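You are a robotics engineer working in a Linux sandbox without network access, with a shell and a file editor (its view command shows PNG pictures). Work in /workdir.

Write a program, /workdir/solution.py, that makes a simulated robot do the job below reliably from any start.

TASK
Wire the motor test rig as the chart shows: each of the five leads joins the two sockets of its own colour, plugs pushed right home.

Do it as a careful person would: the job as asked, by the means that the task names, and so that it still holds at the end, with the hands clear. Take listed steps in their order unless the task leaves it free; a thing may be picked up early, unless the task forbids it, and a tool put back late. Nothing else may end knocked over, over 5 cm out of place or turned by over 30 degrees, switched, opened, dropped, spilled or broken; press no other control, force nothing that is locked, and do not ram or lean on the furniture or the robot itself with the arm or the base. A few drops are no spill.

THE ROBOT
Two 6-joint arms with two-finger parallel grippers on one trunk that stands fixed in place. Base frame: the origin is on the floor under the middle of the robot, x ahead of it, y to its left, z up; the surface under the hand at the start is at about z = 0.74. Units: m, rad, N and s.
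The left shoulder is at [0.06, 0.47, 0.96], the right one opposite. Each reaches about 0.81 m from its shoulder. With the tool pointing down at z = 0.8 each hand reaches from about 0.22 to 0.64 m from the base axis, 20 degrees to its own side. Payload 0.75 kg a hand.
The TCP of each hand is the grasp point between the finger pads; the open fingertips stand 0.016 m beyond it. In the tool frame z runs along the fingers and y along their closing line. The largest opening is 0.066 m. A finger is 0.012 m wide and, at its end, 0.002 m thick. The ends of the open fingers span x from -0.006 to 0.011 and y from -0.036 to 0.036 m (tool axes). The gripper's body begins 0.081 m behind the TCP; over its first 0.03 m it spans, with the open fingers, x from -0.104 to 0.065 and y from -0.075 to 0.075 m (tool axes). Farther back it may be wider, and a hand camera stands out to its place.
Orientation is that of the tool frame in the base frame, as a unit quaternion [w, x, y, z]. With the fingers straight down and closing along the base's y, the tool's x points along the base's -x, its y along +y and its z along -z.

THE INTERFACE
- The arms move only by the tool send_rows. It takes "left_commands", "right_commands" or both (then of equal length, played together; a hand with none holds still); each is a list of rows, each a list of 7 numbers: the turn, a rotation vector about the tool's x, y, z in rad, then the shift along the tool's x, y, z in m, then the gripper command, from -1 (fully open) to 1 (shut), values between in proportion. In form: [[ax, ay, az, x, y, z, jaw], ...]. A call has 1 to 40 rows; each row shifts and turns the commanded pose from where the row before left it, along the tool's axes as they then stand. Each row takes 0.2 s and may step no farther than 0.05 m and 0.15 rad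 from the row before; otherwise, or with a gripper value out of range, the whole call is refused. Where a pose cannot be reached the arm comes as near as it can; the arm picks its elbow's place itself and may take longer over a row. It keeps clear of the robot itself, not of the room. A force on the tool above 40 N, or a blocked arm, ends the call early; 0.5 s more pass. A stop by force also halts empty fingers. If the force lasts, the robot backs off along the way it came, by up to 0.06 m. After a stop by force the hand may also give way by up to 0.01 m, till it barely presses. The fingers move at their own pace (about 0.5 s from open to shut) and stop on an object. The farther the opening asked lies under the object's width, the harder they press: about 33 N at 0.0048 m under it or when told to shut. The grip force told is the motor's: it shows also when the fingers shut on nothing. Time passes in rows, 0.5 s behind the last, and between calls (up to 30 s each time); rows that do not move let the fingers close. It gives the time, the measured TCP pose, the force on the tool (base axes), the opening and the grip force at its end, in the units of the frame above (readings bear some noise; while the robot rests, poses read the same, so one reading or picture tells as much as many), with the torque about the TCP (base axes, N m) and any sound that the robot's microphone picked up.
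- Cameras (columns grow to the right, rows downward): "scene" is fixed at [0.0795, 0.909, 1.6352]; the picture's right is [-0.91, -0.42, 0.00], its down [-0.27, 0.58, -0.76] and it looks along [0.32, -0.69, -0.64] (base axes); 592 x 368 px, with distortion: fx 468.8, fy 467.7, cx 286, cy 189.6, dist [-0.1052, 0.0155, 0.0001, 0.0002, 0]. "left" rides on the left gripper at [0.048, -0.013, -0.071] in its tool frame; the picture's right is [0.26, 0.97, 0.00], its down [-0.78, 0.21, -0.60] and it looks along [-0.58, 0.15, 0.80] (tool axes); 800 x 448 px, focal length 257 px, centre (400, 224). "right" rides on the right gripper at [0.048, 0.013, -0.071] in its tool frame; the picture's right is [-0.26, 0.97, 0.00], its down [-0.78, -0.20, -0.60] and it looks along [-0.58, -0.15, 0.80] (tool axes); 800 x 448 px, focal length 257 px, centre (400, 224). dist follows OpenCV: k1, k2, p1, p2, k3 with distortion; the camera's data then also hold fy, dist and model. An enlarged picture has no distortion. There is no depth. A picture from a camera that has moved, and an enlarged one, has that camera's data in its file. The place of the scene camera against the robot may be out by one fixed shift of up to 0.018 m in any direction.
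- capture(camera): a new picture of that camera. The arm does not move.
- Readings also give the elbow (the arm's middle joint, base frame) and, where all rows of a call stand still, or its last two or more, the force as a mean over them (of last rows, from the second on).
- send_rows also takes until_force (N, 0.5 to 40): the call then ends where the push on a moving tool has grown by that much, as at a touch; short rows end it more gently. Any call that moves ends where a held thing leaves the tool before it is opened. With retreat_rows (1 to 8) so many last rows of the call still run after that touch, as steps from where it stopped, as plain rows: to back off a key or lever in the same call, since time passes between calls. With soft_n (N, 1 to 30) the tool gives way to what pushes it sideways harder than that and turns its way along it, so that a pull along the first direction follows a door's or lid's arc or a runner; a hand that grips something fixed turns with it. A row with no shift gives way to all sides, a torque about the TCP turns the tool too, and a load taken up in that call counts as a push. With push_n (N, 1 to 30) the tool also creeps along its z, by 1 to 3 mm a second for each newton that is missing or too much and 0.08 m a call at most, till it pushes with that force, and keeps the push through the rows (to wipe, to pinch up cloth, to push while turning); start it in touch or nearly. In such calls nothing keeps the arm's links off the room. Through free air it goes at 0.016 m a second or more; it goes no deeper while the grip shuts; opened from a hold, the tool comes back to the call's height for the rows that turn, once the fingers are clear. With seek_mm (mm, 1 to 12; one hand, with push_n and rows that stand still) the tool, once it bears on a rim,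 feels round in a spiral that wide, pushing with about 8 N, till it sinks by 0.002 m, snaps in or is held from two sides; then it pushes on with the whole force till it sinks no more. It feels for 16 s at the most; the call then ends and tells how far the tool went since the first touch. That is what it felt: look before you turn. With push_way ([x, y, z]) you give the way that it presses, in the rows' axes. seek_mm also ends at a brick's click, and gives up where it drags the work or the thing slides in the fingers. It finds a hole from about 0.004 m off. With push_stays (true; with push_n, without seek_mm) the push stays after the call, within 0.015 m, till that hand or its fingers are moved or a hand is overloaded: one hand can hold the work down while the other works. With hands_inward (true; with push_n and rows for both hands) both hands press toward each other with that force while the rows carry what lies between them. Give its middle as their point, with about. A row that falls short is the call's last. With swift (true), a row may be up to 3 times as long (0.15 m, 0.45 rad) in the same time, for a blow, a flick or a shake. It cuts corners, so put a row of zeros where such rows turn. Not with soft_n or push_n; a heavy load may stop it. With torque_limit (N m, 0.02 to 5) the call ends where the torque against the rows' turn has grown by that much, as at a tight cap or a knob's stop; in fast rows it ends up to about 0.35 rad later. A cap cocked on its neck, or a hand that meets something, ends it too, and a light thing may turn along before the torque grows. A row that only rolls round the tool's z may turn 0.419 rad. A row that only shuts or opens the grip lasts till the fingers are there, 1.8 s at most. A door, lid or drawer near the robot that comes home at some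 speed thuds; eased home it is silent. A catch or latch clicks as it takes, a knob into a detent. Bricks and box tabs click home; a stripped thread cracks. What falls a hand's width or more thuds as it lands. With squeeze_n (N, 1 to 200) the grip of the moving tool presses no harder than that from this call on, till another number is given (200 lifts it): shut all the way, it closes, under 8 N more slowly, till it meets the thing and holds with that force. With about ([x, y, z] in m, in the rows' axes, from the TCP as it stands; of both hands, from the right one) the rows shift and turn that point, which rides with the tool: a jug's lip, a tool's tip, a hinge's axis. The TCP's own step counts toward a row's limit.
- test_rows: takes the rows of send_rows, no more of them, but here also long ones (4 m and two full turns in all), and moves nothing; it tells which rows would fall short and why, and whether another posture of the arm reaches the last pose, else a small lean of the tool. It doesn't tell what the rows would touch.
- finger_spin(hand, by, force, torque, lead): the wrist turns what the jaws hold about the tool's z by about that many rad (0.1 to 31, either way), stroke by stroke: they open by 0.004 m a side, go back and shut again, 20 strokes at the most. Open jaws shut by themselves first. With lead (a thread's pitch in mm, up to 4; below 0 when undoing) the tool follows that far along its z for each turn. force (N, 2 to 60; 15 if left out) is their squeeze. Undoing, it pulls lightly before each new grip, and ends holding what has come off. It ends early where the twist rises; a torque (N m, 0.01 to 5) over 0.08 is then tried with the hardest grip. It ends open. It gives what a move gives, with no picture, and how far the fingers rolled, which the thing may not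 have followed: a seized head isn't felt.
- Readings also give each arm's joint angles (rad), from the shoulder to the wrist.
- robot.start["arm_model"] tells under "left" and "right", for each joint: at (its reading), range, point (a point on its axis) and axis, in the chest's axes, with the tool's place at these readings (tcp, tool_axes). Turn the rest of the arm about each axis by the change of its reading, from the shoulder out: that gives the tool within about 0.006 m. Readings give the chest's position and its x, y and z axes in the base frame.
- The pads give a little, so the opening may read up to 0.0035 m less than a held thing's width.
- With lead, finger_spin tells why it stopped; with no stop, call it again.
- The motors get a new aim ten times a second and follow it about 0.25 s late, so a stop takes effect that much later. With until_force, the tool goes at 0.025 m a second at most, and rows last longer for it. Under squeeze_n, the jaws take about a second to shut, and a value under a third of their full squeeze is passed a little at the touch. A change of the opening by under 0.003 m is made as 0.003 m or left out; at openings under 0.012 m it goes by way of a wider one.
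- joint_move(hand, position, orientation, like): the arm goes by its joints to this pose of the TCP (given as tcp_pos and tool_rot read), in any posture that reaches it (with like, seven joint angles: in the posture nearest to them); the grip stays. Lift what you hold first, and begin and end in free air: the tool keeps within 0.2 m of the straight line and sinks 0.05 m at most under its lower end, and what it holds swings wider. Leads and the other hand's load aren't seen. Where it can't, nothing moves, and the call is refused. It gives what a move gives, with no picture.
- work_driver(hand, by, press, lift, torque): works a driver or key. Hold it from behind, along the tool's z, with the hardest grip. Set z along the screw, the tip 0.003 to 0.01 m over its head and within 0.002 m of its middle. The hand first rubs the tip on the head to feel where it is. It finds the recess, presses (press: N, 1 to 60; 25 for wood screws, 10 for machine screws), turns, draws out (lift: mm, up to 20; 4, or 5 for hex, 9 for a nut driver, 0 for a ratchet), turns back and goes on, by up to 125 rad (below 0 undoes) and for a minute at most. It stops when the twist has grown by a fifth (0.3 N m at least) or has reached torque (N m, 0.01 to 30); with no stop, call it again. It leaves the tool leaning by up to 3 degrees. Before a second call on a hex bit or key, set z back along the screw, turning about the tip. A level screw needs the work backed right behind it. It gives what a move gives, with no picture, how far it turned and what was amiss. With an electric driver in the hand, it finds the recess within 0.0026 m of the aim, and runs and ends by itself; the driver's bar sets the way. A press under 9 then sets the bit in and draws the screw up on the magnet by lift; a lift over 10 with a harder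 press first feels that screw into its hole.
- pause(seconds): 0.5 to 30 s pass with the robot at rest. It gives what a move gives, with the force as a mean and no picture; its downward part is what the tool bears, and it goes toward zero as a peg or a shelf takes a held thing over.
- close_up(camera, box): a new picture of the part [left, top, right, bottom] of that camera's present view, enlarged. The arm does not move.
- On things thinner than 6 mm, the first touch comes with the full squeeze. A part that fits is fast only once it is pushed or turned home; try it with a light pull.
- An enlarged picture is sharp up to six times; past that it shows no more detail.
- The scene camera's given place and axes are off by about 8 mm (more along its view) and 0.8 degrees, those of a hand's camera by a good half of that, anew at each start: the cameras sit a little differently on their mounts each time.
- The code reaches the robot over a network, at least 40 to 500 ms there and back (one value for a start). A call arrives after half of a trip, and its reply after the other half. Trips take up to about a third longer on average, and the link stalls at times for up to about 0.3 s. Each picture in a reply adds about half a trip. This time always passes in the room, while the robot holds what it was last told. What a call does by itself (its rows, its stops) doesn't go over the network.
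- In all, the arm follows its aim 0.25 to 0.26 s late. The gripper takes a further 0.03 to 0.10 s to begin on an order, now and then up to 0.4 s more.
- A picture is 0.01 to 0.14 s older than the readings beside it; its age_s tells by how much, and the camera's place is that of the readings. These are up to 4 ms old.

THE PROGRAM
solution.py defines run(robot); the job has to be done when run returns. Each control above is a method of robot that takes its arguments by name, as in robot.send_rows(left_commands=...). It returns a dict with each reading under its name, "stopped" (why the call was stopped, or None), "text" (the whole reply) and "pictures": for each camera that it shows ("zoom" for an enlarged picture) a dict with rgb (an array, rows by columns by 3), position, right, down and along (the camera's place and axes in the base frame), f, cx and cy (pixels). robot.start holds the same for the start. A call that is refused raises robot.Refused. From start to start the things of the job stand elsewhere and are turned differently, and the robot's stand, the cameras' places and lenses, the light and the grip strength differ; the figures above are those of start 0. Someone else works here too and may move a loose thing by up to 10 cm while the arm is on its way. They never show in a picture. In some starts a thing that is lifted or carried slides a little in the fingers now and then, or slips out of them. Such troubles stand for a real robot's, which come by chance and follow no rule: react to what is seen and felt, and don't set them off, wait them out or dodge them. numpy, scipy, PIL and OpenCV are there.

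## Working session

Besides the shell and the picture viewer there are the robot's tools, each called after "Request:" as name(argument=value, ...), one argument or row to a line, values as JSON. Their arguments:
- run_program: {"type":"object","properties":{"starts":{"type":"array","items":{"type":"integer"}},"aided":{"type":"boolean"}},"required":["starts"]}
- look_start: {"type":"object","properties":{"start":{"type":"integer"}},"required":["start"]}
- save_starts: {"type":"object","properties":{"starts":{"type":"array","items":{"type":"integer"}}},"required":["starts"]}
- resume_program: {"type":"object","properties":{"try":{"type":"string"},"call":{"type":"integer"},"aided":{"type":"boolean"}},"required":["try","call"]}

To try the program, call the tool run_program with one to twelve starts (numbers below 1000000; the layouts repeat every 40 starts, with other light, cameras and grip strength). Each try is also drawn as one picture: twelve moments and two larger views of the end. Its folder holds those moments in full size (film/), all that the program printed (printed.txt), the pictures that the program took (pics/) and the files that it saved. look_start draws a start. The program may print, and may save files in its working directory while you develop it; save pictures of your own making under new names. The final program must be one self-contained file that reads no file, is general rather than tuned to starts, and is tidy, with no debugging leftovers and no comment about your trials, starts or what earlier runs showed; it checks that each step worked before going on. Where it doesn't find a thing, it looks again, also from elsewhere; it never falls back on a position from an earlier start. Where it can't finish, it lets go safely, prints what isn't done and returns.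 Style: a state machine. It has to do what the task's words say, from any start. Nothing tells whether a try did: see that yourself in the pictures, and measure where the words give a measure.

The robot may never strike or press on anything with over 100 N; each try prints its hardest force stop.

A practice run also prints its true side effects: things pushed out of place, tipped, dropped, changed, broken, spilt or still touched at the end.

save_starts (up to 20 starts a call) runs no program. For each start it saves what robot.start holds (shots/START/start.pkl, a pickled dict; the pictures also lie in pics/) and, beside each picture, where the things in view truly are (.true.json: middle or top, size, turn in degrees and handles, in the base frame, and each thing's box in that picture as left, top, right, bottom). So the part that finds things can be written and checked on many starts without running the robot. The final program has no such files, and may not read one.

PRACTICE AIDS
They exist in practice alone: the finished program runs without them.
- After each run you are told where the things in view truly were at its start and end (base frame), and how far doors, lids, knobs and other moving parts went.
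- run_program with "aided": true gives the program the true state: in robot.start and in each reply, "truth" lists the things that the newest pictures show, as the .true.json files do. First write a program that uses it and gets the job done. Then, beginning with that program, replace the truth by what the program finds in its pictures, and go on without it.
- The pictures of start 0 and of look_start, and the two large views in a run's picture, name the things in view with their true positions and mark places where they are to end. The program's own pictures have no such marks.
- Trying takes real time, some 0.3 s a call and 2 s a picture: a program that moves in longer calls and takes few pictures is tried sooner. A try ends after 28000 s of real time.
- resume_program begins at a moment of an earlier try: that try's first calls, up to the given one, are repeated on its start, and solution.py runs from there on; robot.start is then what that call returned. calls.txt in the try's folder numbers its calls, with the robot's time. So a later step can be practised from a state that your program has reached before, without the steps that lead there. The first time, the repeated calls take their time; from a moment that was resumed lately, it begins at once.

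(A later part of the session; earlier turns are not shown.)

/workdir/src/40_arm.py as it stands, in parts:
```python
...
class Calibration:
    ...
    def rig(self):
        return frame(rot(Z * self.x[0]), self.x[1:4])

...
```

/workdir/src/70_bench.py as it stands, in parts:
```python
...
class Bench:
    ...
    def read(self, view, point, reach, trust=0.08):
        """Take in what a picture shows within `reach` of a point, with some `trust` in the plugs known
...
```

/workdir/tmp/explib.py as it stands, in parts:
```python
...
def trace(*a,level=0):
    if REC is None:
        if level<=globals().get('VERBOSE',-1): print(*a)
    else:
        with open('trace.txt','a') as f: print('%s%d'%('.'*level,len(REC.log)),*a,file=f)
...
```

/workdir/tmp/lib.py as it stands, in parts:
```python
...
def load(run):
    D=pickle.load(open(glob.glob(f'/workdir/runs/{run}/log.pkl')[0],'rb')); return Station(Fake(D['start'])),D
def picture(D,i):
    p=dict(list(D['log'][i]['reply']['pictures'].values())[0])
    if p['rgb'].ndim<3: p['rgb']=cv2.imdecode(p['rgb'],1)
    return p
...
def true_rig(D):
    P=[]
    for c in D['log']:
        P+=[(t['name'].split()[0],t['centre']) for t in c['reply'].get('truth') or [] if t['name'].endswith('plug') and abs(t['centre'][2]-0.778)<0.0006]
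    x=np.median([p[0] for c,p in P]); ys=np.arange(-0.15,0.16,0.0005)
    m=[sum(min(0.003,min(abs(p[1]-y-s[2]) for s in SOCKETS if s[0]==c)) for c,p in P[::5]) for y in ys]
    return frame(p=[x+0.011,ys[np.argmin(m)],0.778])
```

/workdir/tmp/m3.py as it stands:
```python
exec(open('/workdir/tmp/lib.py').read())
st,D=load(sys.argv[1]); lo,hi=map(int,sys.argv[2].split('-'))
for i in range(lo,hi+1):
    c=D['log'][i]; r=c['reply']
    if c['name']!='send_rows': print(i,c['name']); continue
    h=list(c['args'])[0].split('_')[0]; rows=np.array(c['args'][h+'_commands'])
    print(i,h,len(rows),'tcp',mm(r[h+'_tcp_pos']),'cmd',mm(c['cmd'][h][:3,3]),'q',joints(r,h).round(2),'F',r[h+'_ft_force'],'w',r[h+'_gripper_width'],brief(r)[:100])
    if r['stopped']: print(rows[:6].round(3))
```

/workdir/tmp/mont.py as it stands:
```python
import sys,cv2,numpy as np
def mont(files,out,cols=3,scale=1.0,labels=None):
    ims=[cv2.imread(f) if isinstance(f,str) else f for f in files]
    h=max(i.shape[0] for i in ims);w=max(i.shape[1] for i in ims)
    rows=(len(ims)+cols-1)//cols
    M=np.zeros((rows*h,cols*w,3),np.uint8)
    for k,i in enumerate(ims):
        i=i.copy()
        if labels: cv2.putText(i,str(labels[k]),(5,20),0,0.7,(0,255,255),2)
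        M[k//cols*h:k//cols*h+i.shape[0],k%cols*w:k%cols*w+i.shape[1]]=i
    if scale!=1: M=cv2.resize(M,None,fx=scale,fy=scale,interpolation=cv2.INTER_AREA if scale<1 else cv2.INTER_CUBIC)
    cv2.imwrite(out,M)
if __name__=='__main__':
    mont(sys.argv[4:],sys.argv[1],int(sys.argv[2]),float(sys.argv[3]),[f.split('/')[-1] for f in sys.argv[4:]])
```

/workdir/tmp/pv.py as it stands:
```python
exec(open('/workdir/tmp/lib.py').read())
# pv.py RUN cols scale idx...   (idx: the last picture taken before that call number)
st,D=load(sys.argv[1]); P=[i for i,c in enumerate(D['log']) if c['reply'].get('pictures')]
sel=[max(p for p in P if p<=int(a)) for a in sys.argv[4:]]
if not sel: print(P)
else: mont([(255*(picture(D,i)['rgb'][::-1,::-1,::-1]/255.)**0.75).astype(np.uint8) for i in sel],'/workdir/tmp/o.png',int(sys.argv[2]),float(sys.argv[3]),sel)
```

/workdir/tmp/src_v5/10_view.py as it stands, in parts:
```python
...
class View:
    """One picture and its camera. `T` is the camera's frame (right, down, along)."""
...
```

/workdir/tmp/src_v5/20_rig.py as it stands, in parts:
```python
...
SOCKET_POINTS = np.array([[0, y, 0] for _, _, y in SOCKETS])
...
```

Request:
run_program(
  starts=[66,106,107,40,41,42,43,45,46,48,53,54],
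  aided=true,
)

```text
start 66: the program ran to its end; ended at 1326 s after 699 calls; force stops 1, the hardest at 40 N; side effects: none; picture: runs/022_start66/film.png
truly, at the start (base frame, m): blue lead middle [0.261, 0.04, 0.742]; blue plug middle [0.279, 0.208, 0.745], turned -5.0 degrees; blue plug middle [0.243, -0.128, 0.745], turned -6.0 degrees; red lead middle [0.386, 0.072, 0.744]; red plug middle [0.348, 0.236, 0.745], turned 178.0 degrees; red plug middle [0.423, -0.091, 0.745], turned 10.0 degrees; green lead middle [0.32, -0.166, 0.742]; green plug middle [0.29, 0.001, 0.745], turned -170.0 degrees; green plug middle [0.351, -0.332, 0.745], turned 11.0 degrees; black lead middle [0.375, 0.092, 0.742]; black plug middle [0.402, 0.258, 0.745], turned 177.0 degrees; black plug middle [0.348, -0.074, 0.745], turned -13.0 degrees; yellow lead middle [0.438, -0.155, 0.742]; yellow plug middle [0.441, 0.014, 0.745], turned 11.0 degrees; yellow plug middle [0.441, -0.324, 0.745], turned 168.0 degrees
truly, at the end (base frame, m): blue lead middle [0.376, -0.162, 0.775]; blue plug middle [0.434, -0.035, 0.778], turned 88.0 degrees; blue plug middle [0.434, -0.286, 0.778], turned 91.0 degrees; red lead middle [0.349, 0.089, 0.768]; red plug middle [0.434, 0.171, 0.778], turned -91.0 degrees; red plug middle [0.434, 0.007, 0.778], turned -92.0 degrees; green lead middle [0.347, -0.18, 0.763]; green plug middle [0.434, -0.117, 0.778], turned -5.0 degrees; green plug middle [0.434, -0.245, 0.778], turned 92.0 degrees; black lead middle [0.345, 0.112, 0.78]; black plug middle [0.433, 0.13, 0.778], turned -88.0 degrees; black plug middle [0.433, 0.047, 0.778], turned -90.0 degrees; yellow lead middle [0.347, -0.142, 0.758]; yellow plug middle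 [0.434, -0.076, 0.778], turned -90.0 degrees; yellow plug middle [0.434, -0.204, 0.778], turned -90.0 degrees; scrap tray middle [0.4, -0.525, 0.751], turned -90.0 degrees
fetch: stopped in row 12 (left hand): the force on the tool changed by as much as was asked; the commanded pose now lies on the row's line, as far along as the tool got
recover: stopped in row 6 (left hand): the force on the tool passed its limit at 40 N (the readings are from after the stop); the commanded pose is now the measured one
seated 10 picks 18 troubles 2 real 1294 cpu 64

start 106: the program ran to its end; ended at 1441 s after 703 calls; force stops 0; side effects: none; picture: runs/022_start106/film.png
truly, at the start (base frame, m): blue lead middle [0.261, 0.04, 0.742]; blue plug middle [0.279, 0.208, 0.745], turned -5.0 degrees; blue plug middle [0.243, -0.128, 0.745], turned -6.0 degrees; red lead middle [0.386, 0.072, 0.744]; red plug middle [0.348, 0.236, 0.745], turned 178.0 degrees; red plug middle [0.423, -0.091, 0.745], turned 10.0 degrees; green lead middle [0.32, -0.166, 0.742]; green plug middle [0.29, 0.001, 0.745], turned -170.0 degrees; green plug middle [0.351, -0.332, 0.745], turned 11.0 degrees; black lead middle [0.375, 0.092, 0.742]; black plug middle [0.402, 0.258, 0.745], turned 177.0 degrees; black plug middle [0.348, -0.074, 0.745], turned -13.0 degrees; yellow lead middle [0.438, -0.155, 0.742]; yellow plug middle [0.441, 0.014, 0.745], turned 11.0 degrees; yellow plug middle [0.441, -0.324, 0.745], turned 168.0 degrees; wiring chart middle [0.647, -0.067, 0.873], turned -90.0 degrees
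truly, at the end (base frame, m): blue lead middle [0.375, -0.159, 0.777]; blue plug middle [0.434, -0.035, 0.778], turned -90.0 degrees; blue plug middle [0.434, -0.286, 0.778], turned -90.0 degrees; red lead middle [0.354, 0.095, 0.758]; red plug middle [0.434, 0.171, 0.778], turned -62.0 degrees; red plug middle [0.434, 0.006, 0.778], turned -89.0 degrees; green lead middle [0.347, -0.18, 0.764]; green plug middle [0.434, -0.117, 0.778], turned 172.0 degrees; green plug middle [0.434, -0.245, 0.778], turned 92.0 degrees; black lead middle [0.357, 0.088, 0.76]; black plug middle [0.434, 0.13, 0.778], turned 14.0 degrees; black plug middle [0.434, 0.047, 0.778], turned -90.0 degrees; yellow lead middle [0.347, -0.143, 0.762]; yellow plug middle [0.434, -0.076, 0.778], turned -85.0 degrees; yellow plug middle [0.434, -0.204, 0.778], turned -90.0 degrees; scrap tray middle [0.4, -0.525, 0.751], turned -90.0 degrees
seated 10 picks 18 troubles 0 real 1370 cpu 62

start 107: the program ran to its end; ended at 1392 s after 778 calls; force stops 0; side effects: none; picture: runs/022_start107/film.png
truly, at the start (base frame, m): blue lead middle [0.209, -0.076, 0.742]; blue plug middle [0.219, 0.092, 0.745], turned -3.0 degrees; blue plug middle [0.198, -0.245, 0.745], turned -4.0 degrees; red lead middle [0.251, 0.056, 0.742]; red plug middle [0.224, 0.223, 0.745], turned -177.0 degrees; red plug middle [0.278, -0.111, 0.745], turned 11.0 degrees; green lead middle [0.391, -0.156, 0.742]; green plug middle [0.417, 0.011, 0.745], turned 173.0 degrees; green plug middle [0.366, -0.323, 0.745], turned -6.0 degrees; black lead middle [0.375, 0.022, 0.743]; black plug middle [0.344, 0.188, 0.745], turned -170.0 degrees; black plug middle [0.407, -0.144, 0.746], turned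 -79.0 degrees; yellow lead middle [0.335, -0.078, 0.743]; yellow plug middle [0.387, 0.082, 0.746], turned -101.0 degrees; yellow plug middle [0.283, -0.239, 0.745], turned -16.0 degrees; wiring chart middle [0.645, -0.086, 0.873], turned -90.0 degrees
truly, at the end (base frame, m): blue lead middle [0.402, -0.175, 0.782]; blue plug middle [0.434, -0.036, 0.778], turned -90.0 degrees; blue plug middle [0.434, -0.286, 0.778], turned 89.0 degrees; red lead middle [0.35, 0.088, 0.765]; red plug middle [0.434, 0.17, 0.778], turned -90.0 degrees; red plug middle [0.434, 0.006, 0.778], turned -90.0 degrees; green lead middle [0.364, -0.164, 0.756]; green plug middle [0.434, -0.117, 0.778], turned 78.0 degrees; green plug middle [0.434, -0.245, 0.778], turned 98.0 degrees; black lead middle [0.351, 0.099, 0.759]; black plug middle [0.434, 0.13, 0.778], turned 73.0 degrees; black plug middle [0.434, 0.047, 0.778], turned -85.0 degrees; yellow lead middle [0.346, -0.148, 0.757]; yellow plug middle [0.434, -0.076, 0.778], turned -59.0 degrees; yellow plug middle [0.434, -0.204, 0.778], turned -95.0 degrees; scrap tray middle [0.4, -0.525, 0.751], turned -90.0 degrees
seated 10 picks 18 troubles 0 real 1601 cpu 61

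start 40: the program ran to its end; ended at 871 s after 505 calls; force stops 0; side effects: none; picture: runs/022_start40/film.png
truly, at the start (base frame, m): blue lead middle [0.299, 0.099, 0.742]; blue plug middle [0.285, 0.267, 0.745], turned 6.0 degrees; blue plug middle [0.314, -0.07, 0.745], turned 5.0 degrees; red lead middle [0.344, 0.046, 0.742]; red plug middle [0.325, 0.214, 0.745], turned -180.0 degrees; red plug middle [0.363, -0.122, 0.745], turned -10.0 degrees; green lead middle [0.431, -0.106, 0.742]; green plug middle [0.422, 0.063, 0.745], turned -177.0 degrees; green plug middle [0.44, -0.274, 0.745], turned 4.0 degrees; black lead middle [0.453, 0.155, 0.742]; black plug middle [0.4, 0.315, 0.745], turned -162.0 degrees; black plug middle [0.508, -0.005, 0.745], turned 20.0 degrees; yellow lead middle [0.435, 0.052, 0.742]; yellow plug middle [0.404, 0.218, 0.745], turned -171.0 degrees; yellow plug middle [0.466, -0.114, 0.745], turned 47.0 degrees
truly, at the end (base frame, m): blue lead middle [0.477, -0.063, 0.776]; blue plug middle [0.534, 0.065, 0.778], turned -90.0 degrees; blue plug middle [0.534, -0.186, 0.778], turned -78.0 degrees; red lead middle [0.45, 0.188, 0.764]; red plug middle [0.534, 0.271, 0.778], turned 51.0 degrees; red plug middle [0.534, 0.106, 0.778], turned 90.0 degrees; green lead middle [0.447, -0.084, 0.763]; green plug middle [0.534, -0.017, 0.778], turned 91.0 degrees; green plug middle [0.534, -0.145, 0.778], turned 95.0 degrees; black lead middle [0.446, 0.188, 0.759]; black plug middle [0.534, 0.23, 0.778], turned -97.0 degrees; black plug middle [0.534, 0.147, 0.778], turned -44.0 degrees; yellow lead middle [0.447, -0.04, 0.762]; yellow plug middle [0.534, 0.024, 0.778], turned -90.0 degrees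; yellow plug middle [0.534, -0.104, 0.778], turned -91.0 degrees; clutch nut middle [0.36, -0.52, 0.746], turned -90.0 degrees
seated 10 picks 12 troubles 0 real 886 cpu 34

start 41: the program ran to its end; ended at 1032 s after 556 calls; force stops 0; side effects: none; picture: runs/022_start41/film.png
truly, at the start (base frame, m): blue lead middle [0.282, -0.101, 0.742]; blue plug middle [0.269, 0.068, 0.745], turned 5.0 degrees; blue plug middle [0.294, -0.269, 0.745], turned 4.0 degrees; red lead middle [0.298, 0.036, 0.742]; red plug middle [0.288, 0.204, 0.745], turned 178.0 degrees; red plug middle [0.308, -0.133, 0.745], turned 6.0 degrees; green lead middle [0.47, -0.08, 0.742]; green plug middle [0.459, 0.089, 0.745], turned -178.0 degrees; green plug middle [0.483, -0.249, 0.745], turned 4.0 degrees; black lead middle [0.447, 0.04, 0.743]; black plug middle [0.413, 0.206, 0.745], turned -173.0 degrees; black plug middle [0.486, -0.124, 0.746], turned -77.0 degrees; yellow lead middle [0.385, -0.023, 0.742]; yellow plug middle [0.348, 0.141, 0.745], turned -169.0 degrees; yellow plug middle [0.424, -0.188, 0.745], turned 14.0 degrees; scrap tray middle [0.45, -0.525, 0.751], turned -90.0 degrees
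truly, at the end (base frame, m): blue lead middle [0.426, -0.163, 0.775]; blue plug middle [0.484, -0.035, 0.778], turned 92.0 degrees; blue plug middle [0.484, -0.286, 0.778], turned 88.0 degrees; red lead middle [0.399, 0.089, 0.771]; red plug middle [0.484, 0.171, 0.778], turned 70.0 degrees; red plug middle [0.484, 0.006, 0.778], turned 88.0 degrees; green lead middle [0.41, -0.209, 0.76]; green plug middle [0.484, -0.117, 0.778], turned -77.0 degrees; green plug middle [0.484, -0.245, 0.778], turned 90.0 degrees; black lead middle [0.392, 0.089, 0.765]; black plug middle [0.484, 0.13, 0.778], turned 90.0 degrees; black plug middle [0.484, 0.047, 0.778], turned 90.0 degrees; yellow lead middle [0.398, -0.144, 0.761]; yellow plug middle [0.484, -0.076, 0.778], turned 91.0 degrees; yellow plug middle [0.484, -0.204, 0.778], turned 90.0 degrees; scrap tray middle [0.45, -0.525, 0.751], turned -90.0 degrees
seated 10 picks 13 troubles 0 real 1027 cpu 41

start 42: the program ran to its end; ended at 1007 s after 615 calls; force stops 2, the hardest at 41 N; side effects: none; picture: runs/022_start42/film.png
truly, at the start (base frame, m): blue lead middle [0.334, 0.013, 0.742]; blue plug middle [0.339, 0.182, 0.745], turned -1.0 degrees; blue plug middle [0.329, -0.156, 0.745], turned 75.0 degrees; red lead middle [0.372, -0.042, 0.742]; red plug middle [0.378, 0.127, 0.745], turned 172.0 degrees; red plug middle [0.366, -0.211, 0.745], turned 0.0 degrees; green lead middle [0.406, -0.046, 0.742]; green plug middle [0.407, 0.122, 0.745], turned 180.0 degrees; green plug middle [0.405, -0.215, 0.745], turned 1.0 degrees; black lead middle [0.476, 0.125, 0.742]; black plug middle [0.517, 0.288, 0.745], turned 165.0 degrees; black plug middle [0.436, -0.04, 0.745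], turned -13.0 degrees; yellow lead middle [0.491, -0.068, 0.742]; yellow plug middle [0.509, 0.1, 0.745], turned 172.0 degrees; yellow plug middle [0.474, -0.236, 0.745], turned -5.0 degrees
truly, at the end (base frame, m): blue lead middle [0.477, -0.114, 0.773]; blue plug middle [0.534, 0.015, 0.778], turned 91.0 degrees; blue plug middle [0.534, -0.236, 0.778], turned 89.0 degrees; red lead middle [0.449, 0.148, 0.773]; red plug middle [0.533, 0.22, 0.778], turned 51.0 degrees; red plug middle [0.534, 0.056, 0.778], turned 88.0 degrees; green lead middle [0.447, -0.129, 0.76]; green plug middle [0.534, -0.067, 0.778], turned 91.0 degrees; green plug middle [0.534, -0.195, 0.778], turned -76.0 degrees; black lead middle [0.446, 0.148, 0.761]; black plug middle [0.534, 0.18, 0.778], turned 87.0 degrees; black plug middle [0.534, 0.097, 0.778], turned 90.0 degrees; yellow lead middle [0.444, -0.09, 0.767]; yellow plug middle [0.534, -0.026, 0.778], turned -89.0 degrees; yellow plug middle [0.534, -0.154, 0.778], turned 89.0 degrees; clutch nut middle [0.36, -0.57, 0.746], turned -90.0 degrees
fetch: stopped in row 9 (left hand): the force on the tool changed by as much as was asked; the commanded pose now lies on the row's line, as far along as the tool got
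recover: stopped (left hand): the force on the tool passed its limit at 41 N (the readings are from after the stop); the commanded pose is now the measured one
push: stopped in row 3 (left hand): the force on the tool passed its limit at 40 N (the readings are from after the stop); the commanded pose is now the measured one
seated 10 picks 16 troubles 2 real 1060 cpu 48

start 43: the program ran to its end; ended at 955 s after 573 calls; force stops 0; side effects: none; picture: runs/022_start43/film.png
truly, at the start (base frame, m): blue lead middle [0.271, -0.007, 0.742]; blue plug middle [0.293, 0.161, 0.745], turned -7.0 degrees; blue plug middle [0.25, -0.174, 0.745], turned -72.0 degrees; red lead middle [0.331, 0.078, 0.742]; red plug middle [0.342, 0.247, 0.745], turned 170.0 degrees; red plug middle [0.32, -0.091, 0.745], turned -2.0 degrees; green lead middle [0.483, -0.15, 0.742]; green plug middle [0.485, 0.019, 0.745], turned 180.0 degrees; green plug middle [0.482, -0.319, 0.745], turned 1.0 degrees; black lead middle [0.415, 0.098, 0.742]; black plug middle [0.432, 0.266, 0.745], turned 176.0 degrees; black plug middle [0.398, -0.071, 0.745], turned -1.0 degrees; yellow lead middle [0.423, -0.068, 0.743]; yellow plug middle [0.404, 0.1, 0.746], turned -71.0 degrees; yellow plug middle [0.438, -0.237, 0.745], turned 13.0 degrees; wiring chart middle [0.695, -0.018, 0.873], turned -89.0 degrees
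truly, at the end (base frame, m): blue lead middle [0.426, -0.112, 0.774]; blue plug middle [0.484, 0.015, 0.778], turned -90.0 degrees; blue plug middle [0.484, -0.236, 0.778], turned -89.0 degrees; red lead middle [0.4, 0.139, 0.766]; red plug middle [0.484, 0.221, 0.778], turned 88.0 degrees; red plug middle [0.484, 0.056, 0.778], turned 87.0 degrees; green lead middle [0.409, -0.108, 0.766]; green plug middle [0.484, -0.067, 0.778], turned -90.0 degrees; green plug middle [0.484, -0.195, 0.778], turned -90.0 degrees; black lead middle [0.397, 0.146, 0.76]; black plug middle [0.484, 0.18, 0.778], turned -63.0 degrees; black plug middle [0.484, 0.097, 0.778], turned 89.0 degrees; yellow lead middle [0.423, -0.124, 0.768]; yellow plug middle [0.484, -0.026, 0.778], turned -90.0 degrees; yellow plug middle [0.484, -0.154, 0.778], turned -90.0 degrees; clutch nut middle [0.31, -0.57, 0.746], turned -90.0 degrees
lift: stopped in row 6 (left hand): the held thing left the tool; the commanded pose is now the measured one
seated 10 picks 16 troubles 1 real 1024 cpu 48

start 45: the program ran to its end; ended at 814 s after 468 calls; force stops 0; side effects: none; picture: runs/022_start45/film.png
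truly, at the start (base frame, m): blue lead middle [0.275, -0.099, 0.742]; blue plug middle [0.275, 0.07, 0.745], turned 1.0 degrees; blue plug middle [0.275, -0.268, 0.745], turned 0.0 degrees; red lead middle [0.317, 0.046, 0.742]; red plug middle [0.328, 0.214, 0.745], turned 171.0 degrees; red plug middle [0.307, -0.123, 0.745], turned -1.0 degrees; green lead middle [0.335, -0.101, 0.742]; green plug middle [0.357, 0.067, 0.745], turned 173.0 degrees; green plug middle [0.315, -0.269, 0.745], turned -6.0 degrees; black lead middle [0.39, 0.093, 0.742]; black plug middle [0.389, 0.261, 0.745], turned 180.0 degrees; black plug middle [0.392, -0.077, 0.745], turned 2.0 degrees; yellow lead middle [0.409, -0.013, 0.742]; yellow plug middle [0.418, 0.156, 0.745], turned 158.0 degrees; yellow plug middle [0.389, -0.181, 0.745], turned -43.0 degrees; scrap tray middle [0.45, -0.475, 0.751], turned -90.0 degrees
truly, at the end (base frame, m): blue lead middle [0.426, -0.113, 0.775]; blue plug middle [0.484, 0.015, 0.778], turned 93.0 degrees; blue plug middle [0.484, -0.236, 0.778], turned -57.0 degrees; red lead middle [0.4, 0.138, 0.765]; red plug middle [0.484, 0.221, 0.778], turned 49.0 degrees; red plug middle [0.484, 0.056, 0.778], turned 89.0 degrees; green lead middle [0.397, -0.13, 0.763]; green plug middle [0.484, -0.067, 0.778], turned -67.0 degrees; green plug middle [0.484, -0.195, 0.778], turned -117.0 degrees; black lead middle [0.394, 0.137, 0.762]; black plug middle [0.484, 0.18, 0.778], turned -90.0 degrees; black plug middle [0.484, 0.097, 0.778], turned -90.0 degrees; yellow lead middle [0.397, -0.089, 0.759]; yellow plug middle [0.484, -0.026, 0.778], turned -90.0 degrees; yellow plug middle [0.484, -0.154, 0.778], turned -90.0 degrees; clutch nut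 middle [0.31, -0.57, 0.746], turned -90.0 degrees
seated 10 picks 11 troubles 0 real 815 cpu 30

start 46: the program ran to its end; ended at 872 s after 519 calls; force stops 0; side effects: none; picture: runs/022_start46/film.png
truly, at the start (base frame, m): blue lead middle [0.267, -0.185, 0.742]; blue plug middle [0.276, -0.016, 0.745], turned -3.0 degrees; blue plug middle [0.258, -0.353, 0.745], turned -3.0 degrees; red lead middle [0.319, -0.165, 0.742]; red plug middle [0.308, 0.003, 0.745], turned 178.0 degrees; red plug middle [0.331, -0.334, 0.745], turned 6.0 degrees; green lead middle [0.439, -0.233, 0.743]; green plug middle [0.476, -0.068, 0.746], turned -40.0 degrees; green plug middle [0.403, -0.398, 0.745], turned 168.0 degrees; black lead middle [0.421, -0.041, 0.742]; black plug middle [0.464, 0.122, 0.745], turned 165.0 degrees; black plug middle [0.38, -0.205, 0.745], turned -14.0 degrees; yellow lead middle [0.467, -0.154, 0.742]; yellow plug middle [0.459, 0.014, 0.745], turned -179.0 degrees; yellow plug middle [0.476, -0.323, 0.745], turned 5.0 degrees; wiring chart middle [0.697, -0.102, 0.873], turned -89.0 degrees
truly, at the end (base frame, m): blue lead middle [0.426, -0.212, 0.775]; blue plug middle [0.484, -0.085, 0.778], turned 83.0 degrees; blue plug middle [0.484, -0.336, 0.778], turned 91.0 degrees; red lead middle [0.401, 0.033, 0.763]; red plug middle [0.484, 0.121, 0.778], turned -93.0 degrees; red plug middle [0.484, -0.044, 0.778], turned -89.0 degrees; green lead middle [0.401, -0.248, 0.76]; green plug middle [0.484, -0.167, 0.778], turned 89.0 degrees; green plug middle [0.484, -0.295, 0.778], turned 90.0 degrees; black lead middle [0.396, 0.033, 0.759]; black plug middle [0.484, 0.08, 0.778], turned -89.0 degrees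; black plug middle [0.484, -0.003, 0.778], turned -89.0 degrees; yellow lead middle [0.399, -0.195, 0.763]; yellow plug middle [0.484, -0.126, 0.778], turned -90.0 degrees; yellow plug middle [0.484, -0.254, 0.778], turned -90.0 degrees; scrap tray middle [0.45, -0.575, 0.751], turned -90.0 degrees
seated 10 picks 13 troubles 0 real 923 cpu 37

start 48: the program ran to its end; ended at 836 s after 519 calls; force stops 0; side effects: none; picture: runs/022_start48/film.png
truly, at the start (base frame, m): blue lead middle [0.315, -0.112, 0.742]; blue plug middle [0.337, 0.056, 0.745], turned -7.0 degrees; blue plug middle [0.294, -0.279, 0.745], turned -7.0 degrees; red lead middle [0.366, 0.051, 0.742]; red plug middle [0.366, 0.22, 0.745], turned 174.0 degrees; red plug middle [0.366, -0.118, 0.745], turned 2.0 degrees; green lead middle [0.391, -0.107, 0.742]; green plug middle [0.391, 0.062, 0.745], turned -180.0 degrees; green plug middle [0.393, -0.276, 0.745], turned 1.0 degrees; black lead middle [0.438, -0.088, 0.742]; black plug middle [0.44, 0.081, 0.745], turned 179.0 degrees; black plug middle [0.437, -0.257, 0.745], turned 0.0 degrees; yellow lead middle [0.499, -0.193, 0.742]; yellow plug middle [0.514, -0.025, 0.745], turned 173.0 degrees; yellow plug middle [0.485, -0.362, 0.745], turned -4.0 degrees; wiring chart middle [0.745, -0.06, 0.873], turned -90.0 degrees
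truly, at the end (base frame, m): blue lead middle [0.476, -0.163, 0.775]; blue plug middle [0.534, -0.035, 0.778], turned 93.0 degrees; blue plug middle [0.534, -0.286, 0.778], turned -97.0 degrees; red lead middle [0.45, 0.089, 0.765]; red plug middle [0.534, 0.171, 0.778], turned -54.0 degrees; red plug middle [0.534, 0.006, 0.778], turned 89.0 degrees; green lead middle [0.446, -0.178, 0.761]; green plug middle [0.534, -0.117, 0.778], turned -89.0 degrees; green plug middle [0.534, -0.245, 0.778], turned -118.0 degrees; black lead middle [0.445, 0.092, 0.761]; black plug middle [0.534, 0.13, 0.778], turned 89.0 degrees; black plug middle [0.534, 0.047, 0.778], turned -90.0 degrees; yellow lead middle [0.448, -0.145, 0.76]; yellow plug middle [0.534, -0.076, 0.778], turned 89.0 degrees; yellow plug middle [0.534, -0.204, 0.778], turned 170.0 degrees; clutch nut middle [0.36, -0.62, 0.746], turned -90.0 degrees
seated 10 picks 11 troubles 0 real 889 cpu 31

start 53: the program ran to its end; ended at 1087 s after 637 calls; force stops 0; side effects: none; picture: runs/022_start53/film.png
truly, at the start (base frame, m): blue lead middle [0.252, 0.033, 0.742]; blue plug middle [0.227, 0.2, 0.745], turned 9.0 degrees; blue plug middle [0.276, -0.134, 0.745], turned 8.0 degrees; red lead middle [0.325, -0.021, 0.742]; red plug middle [0.326, 0.147, 0.745], turned -96.0 degrees; red plug middle [0.312, -0.187, 0.745], turned -8.0 degrees; green lead middle [0.319, -0.008, 0.744]; green plug middle [0.272, 0.155, 0.745], turned 169.0 degrees; green plug middle [0.365, -0.171, 0.745], turned -26.0 degrees; black lead middle [0.458, 0.05, 0.742]; black plug middle [0.454, 0.219, 0.745], turned -179.0 degrees; black plug middle [0.463, -0.119, 0.745], turned 2.0 degrees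; yellow lead middle [0.422, -0.048, 0.742]; yellow plug middle [0.418, 0.121, 0.745], turned 180.0 degrees; yellow plug middle [0.427, -0.217, 0.745], turned 3.0 degrees; wiring chart middle [0.695, -0.01, 0.873], turned -90.0 degrees
truly, at the end (base frame, m): blue lead middle [0.426, -0.114, 0.774]; blue plug middle [0.484, 0.015, 0.778], turned 90.0 degrees; blue plug middle [0.484, -0.236, 0.778], turned 98.0 degrees; red lead middle [0.401, 0.139, 0.764]; red plug middle [0.484, 0.221, 0.778], turned -118.0 degrees; red plug middle [0.484, 0.056, 0.778], turned 86.0 degrees; green lead middle [0.398, -0.134, 0.759]; green plug middle [0.483, -0.067, 0.778], turned 88.0 degrees; green plug middle [0.484, -0.195, 0.778], turned 108.0 degrees; black lead middle [0.395, 0.133, 0.759]; black plug middle [0.484, 0.18, 0.778], turned 93.0 degrees; black plug middle [0.484, 0.097, 0.778], turned 87.0 degrees; yellow lead middle [0.401, -0.11, 0.761]; yellow plug middle [0.484, -0.026, 0.778], turned -90.0 degrees; yellow plug middle [0.484, -0.154, 0.778], turned 90.0 degrees; clutch nut middle [0.31, -0.57, 0.746], turned -90.0 degrees
fetch: stopped in row 18 (right hand): the force on the tool changed by as much as was asked; the commanded pose now lies on the row's line, as far along as the tool got
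seated 10 picks 14 troubles 1 real 1103 cpu 43

start 54: the program ran to its end; ended at 723 s after 487 calls; force stops 0; side effects: none; picture: runs/022_start54/film.png
truly, at the start (base frame, m): blue lead middle [0.323, -0.068, 0.742]; blue plug middle [0.333, 0.101, 0.745], turned -3.0 degrees; blue plug middle [0.312, -0.237, 0.745], turned -4.0 degrees; red lead middle [0.389, 0.114, 0.742]; red plug middle [0.404, 0.282, 0.745], turned 173.0 degrees; red plug middle [0.374, -0.054, 0.745], turned -3.0 degrees; green lead middle [0.411, -0.117, 0.742]; green plug middle [0.421, 0.051, 0.745], turned 94.0 degrees; green plug middle [0.401, -0.286, 0.745], turned -2.0 degrees; black lead middle [0.425, 0.035, 0.742]; black plug middle [0.411, 0.203, 0.745], turned -176.0 degrees; black plug middle [0.441, -0.133, 0.745], turned 6.0 degrees; yellow lead middle [0.477, -0.075, 0.742]; yellow plug middle [0.486, 0.094, 0.745], turned 175.0 degrees; yellow plug middle [0.469, -0.244, 0.745], turned -2.0 degrees
truly, at the end (base frame, m): blue lead middle [0.476, -0.113, 0.775]; blue plug middle [0.534, 0.015, 0.778], turned 92.0 degrees; blue plug middle [0.534, -0.236, 0.778], turned -73.0 degrees; red lead middle [0.45, 0.138, 0.766]; red plug middle [0.534, 0.221, 0.778], turned 81.0 degrees; red plug middle [0.534, 0.056, 0.778], turned 87.0 degrees; green lead middle [0.447, -0.132, 0.763]; green plug middle [0.534, -0.067, 0.778], turned -90.0 degrees; green plug middle [0.534, -0.195, 0.778], turned -168.0 degrees; black lead middle [0.445, 0.138, 0.76]; black plug middle [0.534, 0.179, 0.778], turned 139.0 degrees; black plug middle [0.534, 0.097, 0.778], turned 91.0 degrees; yellow lead middle [0.447, -0.092, 0.76]; yellow plug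 middle [0.534, -0.026, 0.778], turned -90.0 degrees; yellow plug middle [0.534, -0.154, 0.778], turned 97.0 degrees; clutch nut middle [0.36, -0.57, 0.746], turned -90.0 degrees
seated 10 picks 11 troubles 0 real 780 cpu 32
```

```bash
cd /workdir && python3 tmp/ev.py '022_*' | cut -c1-300 | head -60; python3 - <<'EOF'
exec(open('/workdir/tmp/lib.py').read())
for run in ('022_start66','022_start42','022_start53'):
    st,D=load(run); last={}
    for c in D['log'][-45:]:
        for t in c['reply'].get('truth') or []:
            if t['name'].endswith('plug'): last[(t['name'],round(t['centre'][1],2))]=t['centre']
    print(run,sorted((round(v[1],3),v[0]) for k,v in last.items() if v[2]>0.77))
    print([l.strip() for l in open(f'runs/{run}/trace.txt') if ' socket ' in l][-10:])
EOF
```

```text
== 022_start106 s 
  103 fetch yellow None; fetch cost 11.6 least 2.4 14; pinch right 432.5 -204.8 heading -35 tilt 40 off 1.7 1.0 -0.9 w 0.0003 to 296.5 -369.6; drawn w 0.0
   s 
  133 take black 403.2 257.0 83 -> 1 left 17 -8; grip 19 off 0.3 1.0 -0.0 w 0.0099; line(p20 0.93 tip -20.1,0.6,8.1); line; in; push; 171 socket 0.87 0.94 1.8 0; press 1; NOSNAP(18.0)
   bla2 yel7 yel5 gre8 gre6 Fblu s Fblu s Fred s red0 red3 Fblu Fblu s Fblu blu9 blu4 
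  703 END picks 18 troubles 0
== 022_start107 Fblu s yel7 Fbla s yel5 gre6 gre8 
  248 take blue 352.5 348.7 101 -> 4 left 22 0; grip 19 off 0.3 -0.1 0.9 w 0.0097; line; MISS; line; in; push
   s Fblu? Fblu 
  366 take blue 236.9 -71.7 125 -> 9 right 22 8; grip 19 off 1.0 1.1 -0.5 w 0.0098; line; MISS; line; line; line; line; line; lay 297.9 41.1 45
  432 take blue 306.2 34.3 43 -> 9 right 17 0; grip 23 off -4.1 -2.1 -4.6 w 0.0098; line; line; line; line; line; line; lay 297.9 41.0 45
   blu9 Fbla s bla2 bla1 red3 
  662 take red 225.7 234.0 109 -> 0 left 17 16; grip 19 off -1.2 0.9 -0.9 w 0.0098; line; in; push; 711 socket 1.0 0.95 2.4 4; press 4; NOSNAP(23.1)
  778 END picks 18 troubles 0
== 022_start40 yel7 Fbla 
  112 take yellow 401.3 152.5 91 -> 5 left 22 -8; grip 19 off 0.0 -0.5 -1.1 w 0.0097; line(p10 0.86 tip -22.0,2.5,4.8); line; in; push
   gre8 gre6 blu9 s blu4 Fbla s bla1 bla2 red0 red3 
  505 END picks 12 troubles 0
== 022_start41 s Fbla? s gre8 
  165 take green 386.8 36.3 80 -> 6 right 27 0; buried
   Fgre s gre6 yel7 yel5 bla2 bla1 blu9 blu4 
  435 take red 287.0 199.2 93 -> 0 left 22 8; grip 19 off -1.4 -0.5 -0.1 w 0.0096; line; MISS; line; in; push
   red3 
  556 END picks 13 troubles 0
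== 022_start42 gre8 gre6 bla1 Fbla Fyel s bla2 Fred s red0 red3 
  344 fetch yellow 404.0 326.7; fetch cost 3.8 least 3.3 30; pinch left 430.2 156.9 heading -95 tilt 28 off 1.3 0.6 0.2 w 0.0014 to 327.7 -114.7; 358 STOP stopped in row 9 (left hand): the force on the tool changed by as much as was asked; the c; 361 STOP  stopped (left hand): the force on the tool 
   blu9 blu4 Fyel s yel7 
  496 take yellow 357.6 44.1 88 -> 5 right 27 0; grip 19 off 0.2 0.5 1.0 w 0.0097; line; in; push; 543 socket 1.0 0.94 1.4 0; press 3; 558 STOP  stopped in row 3 (left hand): the force on the tool passed its limit at 40 N (the reading; NOSNAP(16.6)
  615 END picks 16 troubles 2
== 022_start43 Fgre Fyel s 
  111 take black 428.3 264.0 85 -> 1 left 22 -8; grip 19 off 0.8 0.2 -0.3 w 0.01; 120 STOP stopped in row 6 (left hand): the held thing left the tool; the commanded pose is now the 
   yel7 yel5 Fgre s gre8 gre6 blu4 blu9 Fbla s bla1 Fbla bla2 red0 red3 
  573 END picks 16 troubles 1
== 022_start45 yel7 yel5 
  129 take green 312.5 -265.7 -97 -> 8 right 17 0; grip 19 off 1.1 0.4 0.3 w 0.0097; line(p8 0.89 tip -17.5,0.9,4.5); line; in; push
   gre6 blu9 blu4 Fbla s bla1 bla2 red0 red3 
  468 END picks 11 troubles 0
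== 022_start46 bla1 Fyel bla2 gre6 gre8 Fred s red3 red0 Fyel s yel7 yel5 blu4 blu9 
  519 END picks 13 troubles 0
== 022_start48 yel5 yel7 gre8 gre6 
  195 take blue 298.5 -276.3 -97 -> 9 right 17 0; grip 19 off -0.9 0.4 0.8 w 0.0096; line; MISS; line; MISS; line; in; push
   blu4 Fbla s bla1 bla2 
  389 take red 371.2 214.1 88 -> 0 left 22 0; grip 19 off 0.3 0.4 1.1 w 0.0096; line; MISS; line; MISS; line; in; push
   red3 
  519 END picks 11 troubles 0
== 022_start53 bla1 bla2 gre8 gre6 Fred s red0 red3 
  303 fetch yellow 423.3 -216.3; fetch cost 1.2 least 1.0 28; pinch right 425.8 -180.5 heading -93 tilt 15 off 0.2 -1.8 -3.7 w 0.0014 to 312.8 -303.9; 317 STOP  stopped in row 18 (right hand): the force on the tool changed by as much as was asked; th
   Fyel s yel5 yel7 blu9 s 
  478 take blue 230.9 -39.9 126 -> 4 right 27 0; grip 19 off -0.5 -1.0 1.1 w 0.0098; line; in; push; 541 socket -0.1 0.0 -2.0 0; 544 socket -0.1 0.0 -2.0 0; 547 socket -0.1 0.0 -2.0 0
   s 
  562 take green 252.4 -50.5 -108 -> 8 right 17 -8; grip 23 off 0.4 0.1 0.6 w 0.0098; line(p11 0.92 tip -20.7,0.8,1.8); line; in; push
  637 END picks 14 troubles 1
== 022_start54 yel7 yel5 gre8 gre6 
  197 take blue 316.0 -230.8 -93 -> 9 right 22 -8; grip 19 off -0.7 0.2 -0.6 w 0.0097; line; MISS; line; in; push
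   blu4 Fbla s bla2 bla1 
  380 take red 404.2 279.5 85 -> 0 left 22 0; grip 19 off -0.9 0.1 0.9 w 0.0097; line(p19 0.82 tip -18.5,-0.6,8.6); line; in; push
   red3 
  487 END picks 11 troubles 0
== 022_start66 s Fyel? s yel7 yel5 gre8 gre6 s Fbla s blu9 blu4 Fbla Fbla s Fbla s Fbla bla2 bla1 
  528 fetch red 356.1 150.8; fetch cost 1.2 least 1.2 29; pinch left 320.6 91.4 heading -123 tilt 15 off -0.8 -1.2 -3.4 w 0.002 to 294.4 253.7; 544 STOP stopped in row 12 (left hand): the force on the tool changed by as much as was asked; the ; 546 STOP  stopped in row 6 (left hand): the force on th
022_start66 [(-0.286, 0.434), (-0.245, 0.434), (-0.204, 0.434), (-0.117, 0.434), (-0.076, 0.434), (-0.035, 0.434), (0.007, 0.434), (0.047, 0.433), (0.13, 0.433), (0.171, 0.434)]
['670 socket 1.0 0.97 -0.2 0', '673 socket 0.97 0.85 -0.1 -2', '676 socket 0.94 0.84 0.4 0', '679 socket 1.0 0.95 0.4 0', '682 socket 1.0 0.93 0.5 0', '686 socket 1.0 0.98 0.1 0', '689 socket 1.0 0.95 0.2 0', '692 socket 1.0 0.97 0.3 0', '695 socket 1.0 0.96 0.1 0', '698 socket 1.0 0.98 0.0 0']
022_start42 [(-0.236, 0.534), (-0.195, 0.534), (-0.154, 0.534), (-0.067, 0.534), (-0.026, 0.534), (0.015, 0.534), (0.056, 0.534), (0.097, 0.534), (0.18, 0.534), (0.22, 0.533)]
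['586 socket 1.0 0.88 0.4 0', '589 socket 0.92 0.97 -0.2 -2', '592 socket 0.94 0.95 0.1 0', '595 socket 0.99 0.95 0.3 0', '598 socket 1.0 0.95 0.6 0', '602 socket 0.99 0.95 0.7 0', '605 socket 1.0 0.95 0.6 0', '608 socket 1.0 0.94 0.3 0', '611 socket 1.0 0.95 0.1 0', '614 socket 1.0 0.99 -0.0 0']
022_start53 [(-0.236, 0.484), (-0.195, 0.484), (-0.154, 0.484), (-0.067, 0.483), (-0.026, 0.484), (0.015, 0.484), (0.056, 0.484), (0.097, 0.484), (0.18, 0.484), (0.221, 0.484)]
['608 socket 1.0 0.97 -0.2 0', '611 socket 0.85 0.99 -0.3 -2', '614 socket 0.84 0.89 -0.1 -2', '617 socket 1.0 0.95 0.2 0', '620 socket 1.0 0.95 0.7 0', '623 socket 1.0 0.95 0.8 0', '627 socket 1.0 0.93 1.0 0', '630 socket 1.0 0.98 0.3 0', '633 socket 1.0 0.97 0.0 0', '636 socket 1.0 0.86 0.1 0']
```

```bash
cd /workdir && cat > tmp/s1.py <<'EOF'
exec(open('/workdir/tmp/lib.py').read())
rows=[]
for f in sorted(glob.glob('runs/02[0-2]*/log.pkl')):
    run=f.split('/')[1]
    if run=='021_start66': continue
    D=pickle.load(open(f,'rb')); rig=true_rig(D); x0=round((rig[0,3]-0.045)*20)/20+0.034
    for l in open(f'runs/{run}/trace.txt'):
        w=l.split()
        if len(w)>1 and w[1]=='socket':
            i=int(w[0])-1; c=D['log'][i]; 
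            st=None
            T=[t for t in c['reply'].get('truth') or [] if t['name'].endswith('plug') and abs(t['centre'][2]-0.778)<0.003]
            p=picture(D,i); v=View(p)
            if not T: continue
            # the plug nearest the picture's middle
            def off(t):
                b=t.get('box'); return np.hypot((b[0]+b[2])/2-v.width/2,(b[1]+b[3])/2-v.height/2) if b else 1e9
            t=min(T,key=off)
            k=int(np.argmin(abs(SOCKET_POINTS[:,1]+rig[1,3]-t['centre'][1])))
            rows.append((run,i,k,round((x0-t['centre'][0])*1000),float(w[4]),float(w[2]),float(w[3]),int(w[5]),c['args']['camera']))
pickle.dump(rows,open('tmp/s1.pkl','wb'))
print(t)
for o in sorted({r[3] for r in rows}):
    m=np.array([r[4] for r in rows if r[3]==o and r[6]>0.7])
    if len(m): print(o,len(m),np.percentile(m,[0,2,10,50,90,98,100]))
EOF
python3 tmp/s1.py
```

```text
{'name': 'blue plug', 'centre': [0.434, -0.035, 0.778], 'size': [0.011, 0.011, 0.054], 'yaw': 88.0, 'tilt': 90, 'foot_top_z': [0.772, 0.784]}
0 755 [-1.5 -0.2 -0.1  0.3  0.7  1.   4.5]
1 23 [-0.4   -0.312 -0.16   0.1    0.74   1.1    1.1  ]
2 11 [-0.2  -0.2  -0.2   0.3   1.8   2.28  2.4 ]
6 1 [6.7 6.7 6.7 6.7 6.7 6.7 6.7]
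```

```bash
cd /workdir && awk '{n=$1; sub(/^\./,"",n); if (n+0>=478 && n+0<=606) print}' runs/022_start53/trace.txt | grep -v "^\.[0-9]* *\(saw\|tip\|bear\|merit\)" | grep -v " sight " | cut -c1-150 | head -50; echo; awk '{n=$1; sub(/^\./,"",n); if (n+0>=366 && n+0<=500) print}' runs/022_start107/trace.txt | grep -v "^\." | grep -v " sight " | cut -c1-150 | head -40
```

```text
.478 CHOOSE
.478 TAKE
478 take blue 230.9 -39.9 126 -> 4 right 27 0  [0. 0. 0. 0.]
487   grip 19 [0. 0. 0. 0.] off -0.5 -1.0 1.1 w 0.0098
.487 LIFT
.488 CARRY
.490 LINE_UP
494   line held -0.6 0.1 0.5 pitch 2 0.88 roll 16 tip -20.1 -0.1 0.2
.494 ENTER
500   in 4.0 -0.5 0.1
.500 PUSH
506   push snap 15.1 0.1 0.5
.506 RELEASE
510 socket 0.94 0.91 0.7 2
.510 CHOOSE
513 layers blu/gre blu/yel red/bla yel/gre
.513 CHECK
516 socket 1.0 0.97 -0.2 0
.516 CHOOSE
.516 CHECK
519 socket 0.84 0.97 -0.2 -2
.519 CHOOSE
.519 CHECK
522 socket 0.85 0.92 -0.1 -2
.522 CHOOSE
.522 CHECK
525 socket 1.0 0.95 0.2 0
.525 CHOOSE
.525 CHECK
528 socket 1.0 0.95 0.5 0
.528 CHOOSE
.528 CHECK
531 socket 0.99 0.93 0.6 0
.531 CHOOSE
.531 CHECK
535 socket 1.0 0.94 1.0 0
.535 CHOOSE
.535 CHECK
538 socket 1.0 0.98 0.3 0
.538 CHOOSE
.538 CHECK
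541 socket -0.1 0.0 -2.0 0
.541 CHECK
544 socket -0.1 0.0 -2.0 0
.544 CHECK
547 socket -0.1 0.0 -2.0 0
.547 CHOOSE
.547 CHECK
550 socket 1.0 1.0 -0.1 0
.550 CHOOSE

366 layers bla/yel blu/bla blu/gre blu/yel yel/bla yel/gre
366 take blue 236.9 -71.7 125 -> 9 right 22 8  [0.   0.   0.01 0.  ]
374   grip 19 [0. 0. 0. 0.] off 1.0 1.1 -0.5 w 0.0098
381   line held 1.6 0.0 -0.1 pitch -1 0.66 roll -8 tip -18.9 7.7 -0.4
391   MISS -1.1 4.2 -0.4
398   line held -0.0 0.0 0.2 pitch -0 0.67 roll -8 tip -20.8 8.1 1.4
404   line held 0.2 -0.1 -0.6 pitch 0 0.69 roll -8 tip -21.7 8.3 0.2
410   line held -0.3 0.1 0.2 pitch -0 0.7 roll -8 tip -20.6 8.5 1.5
416   line held -0.1 -0.2 0.4 pitch -0 0.69 roll -8 tip -21.6 8.4 1.5
422   line held -0.2 -0.1 0.1 pitch -0 0.65 roll -8 tip -22.1 8.3 1.9
423 lay 297.9 41.1 45
432 layers bla/yel gre/yel yel/bla yel/gre
432 take blue 306.2 34.3 43 -> 9 right 17 0  [0. 0. 0. 0.]
440   grip 23 [0. 0. 0. 0.] off -4.1 -2.1 -4.6 w 0.0098
447   line held 2.9 0.2 -0.2 pitch -1 0.85 roll -8 tip -18.4 9.8 0.9
453   line held -0.4 -0.1 -0.2 pitch -0 0.88 roll -8 tip -22.6 9.3 1.3
459   line held 0.4 0.1 0.2 pitch 1 0.85 roll -8 tip -21.1 9.0 2.5
465   line held -0.1 -0.1 -0.4 pitch -1 0.85 roll -8 tip -21.8 8.8 0.8
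471   line held 0.4 0.1 0.5 pitch 1 0.85 roll -8 tip -20.0 9.3 2.3
477   line held -0.3 -0.1 -0.1 pitch -0 0.87 roll -8 tip -21.7 9.0 1.0
478 lay 297.9 41.0 45
487 layers bla/yel blu/bla gre/yel yel/bla yel/gre
487 take blue 300.0 33.8 25 -> 9 right 27 0  [0.02 0.02 0.02 0.02]
495   grip 16 [0. 0. 0. 0.] off -3.2 0.9 -0.2 w 0.01
```

```bash
cd /workdir && python3 tmp/pv.py 022_start107 3 0.62 365 379 380 431 445 446 486 500 501; python3 tmp/m3.py 022_start107 374-382 | cut -c1-200
```

```text
374 right 5 tcp 234.7 -88.8 815.3 cmd 237.6 -84.4 823.6 q [ 0.96  0.5   1.77  0.45  0.99 -1.55] F [0.5, 0.3, -4.7] w 0.0098 
375 right 24 tcp 363.6 -262.6 831.5 cmd 367.7 -282.6 829.3 q [ 0.8   0.22  2.2  -0.7   0.62  1.19] F [5.9, 14.0, -2.6] w 0.0097 
376 right 6 tcp 379.0 -267.3 798.5 cmd 384.2 -281.9 793.6 q [ 0.77  0.34  2.18 -0.8   0.55  1.29] F [-5.2, 3.4, 0.9] w 0.0097 
377 right 2 tcp 390.9 -273.2 793.7 cmd 396.6 -296.9 788.5 q [ 0.73  0.36  2.15 -0.78  0.55  1.24] F [-2.8, 7.8, 3.3] w 0.0097 
378 right 4 tcp 397.0 -275.3 792.9 cmd 402.7 -301.5 788.2 q [ 0.71  0.38  2.14 -0.78  0.55  1.23] F [-4.9, 7.2, 0.9] w 0.0097 
379 capture
380 close_up
381 right 2 tcp 401.6 -276.2 793.0 cmd 408.9 -305.4 788.1 q [ 0.7   0.38  2.13 -0.79  0.55  1.22] F [-4.9, 9.9, 1.6] w 0.0097 
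382 right 2 tcp 407.4 -276.4 792.2 cmd 414.7 -308.7 788.0 q [ 0.7   0.39  2.11 -0.8   0.55  1.23] F [-5.2, 9.2, 2.3] w 0.0097 
```

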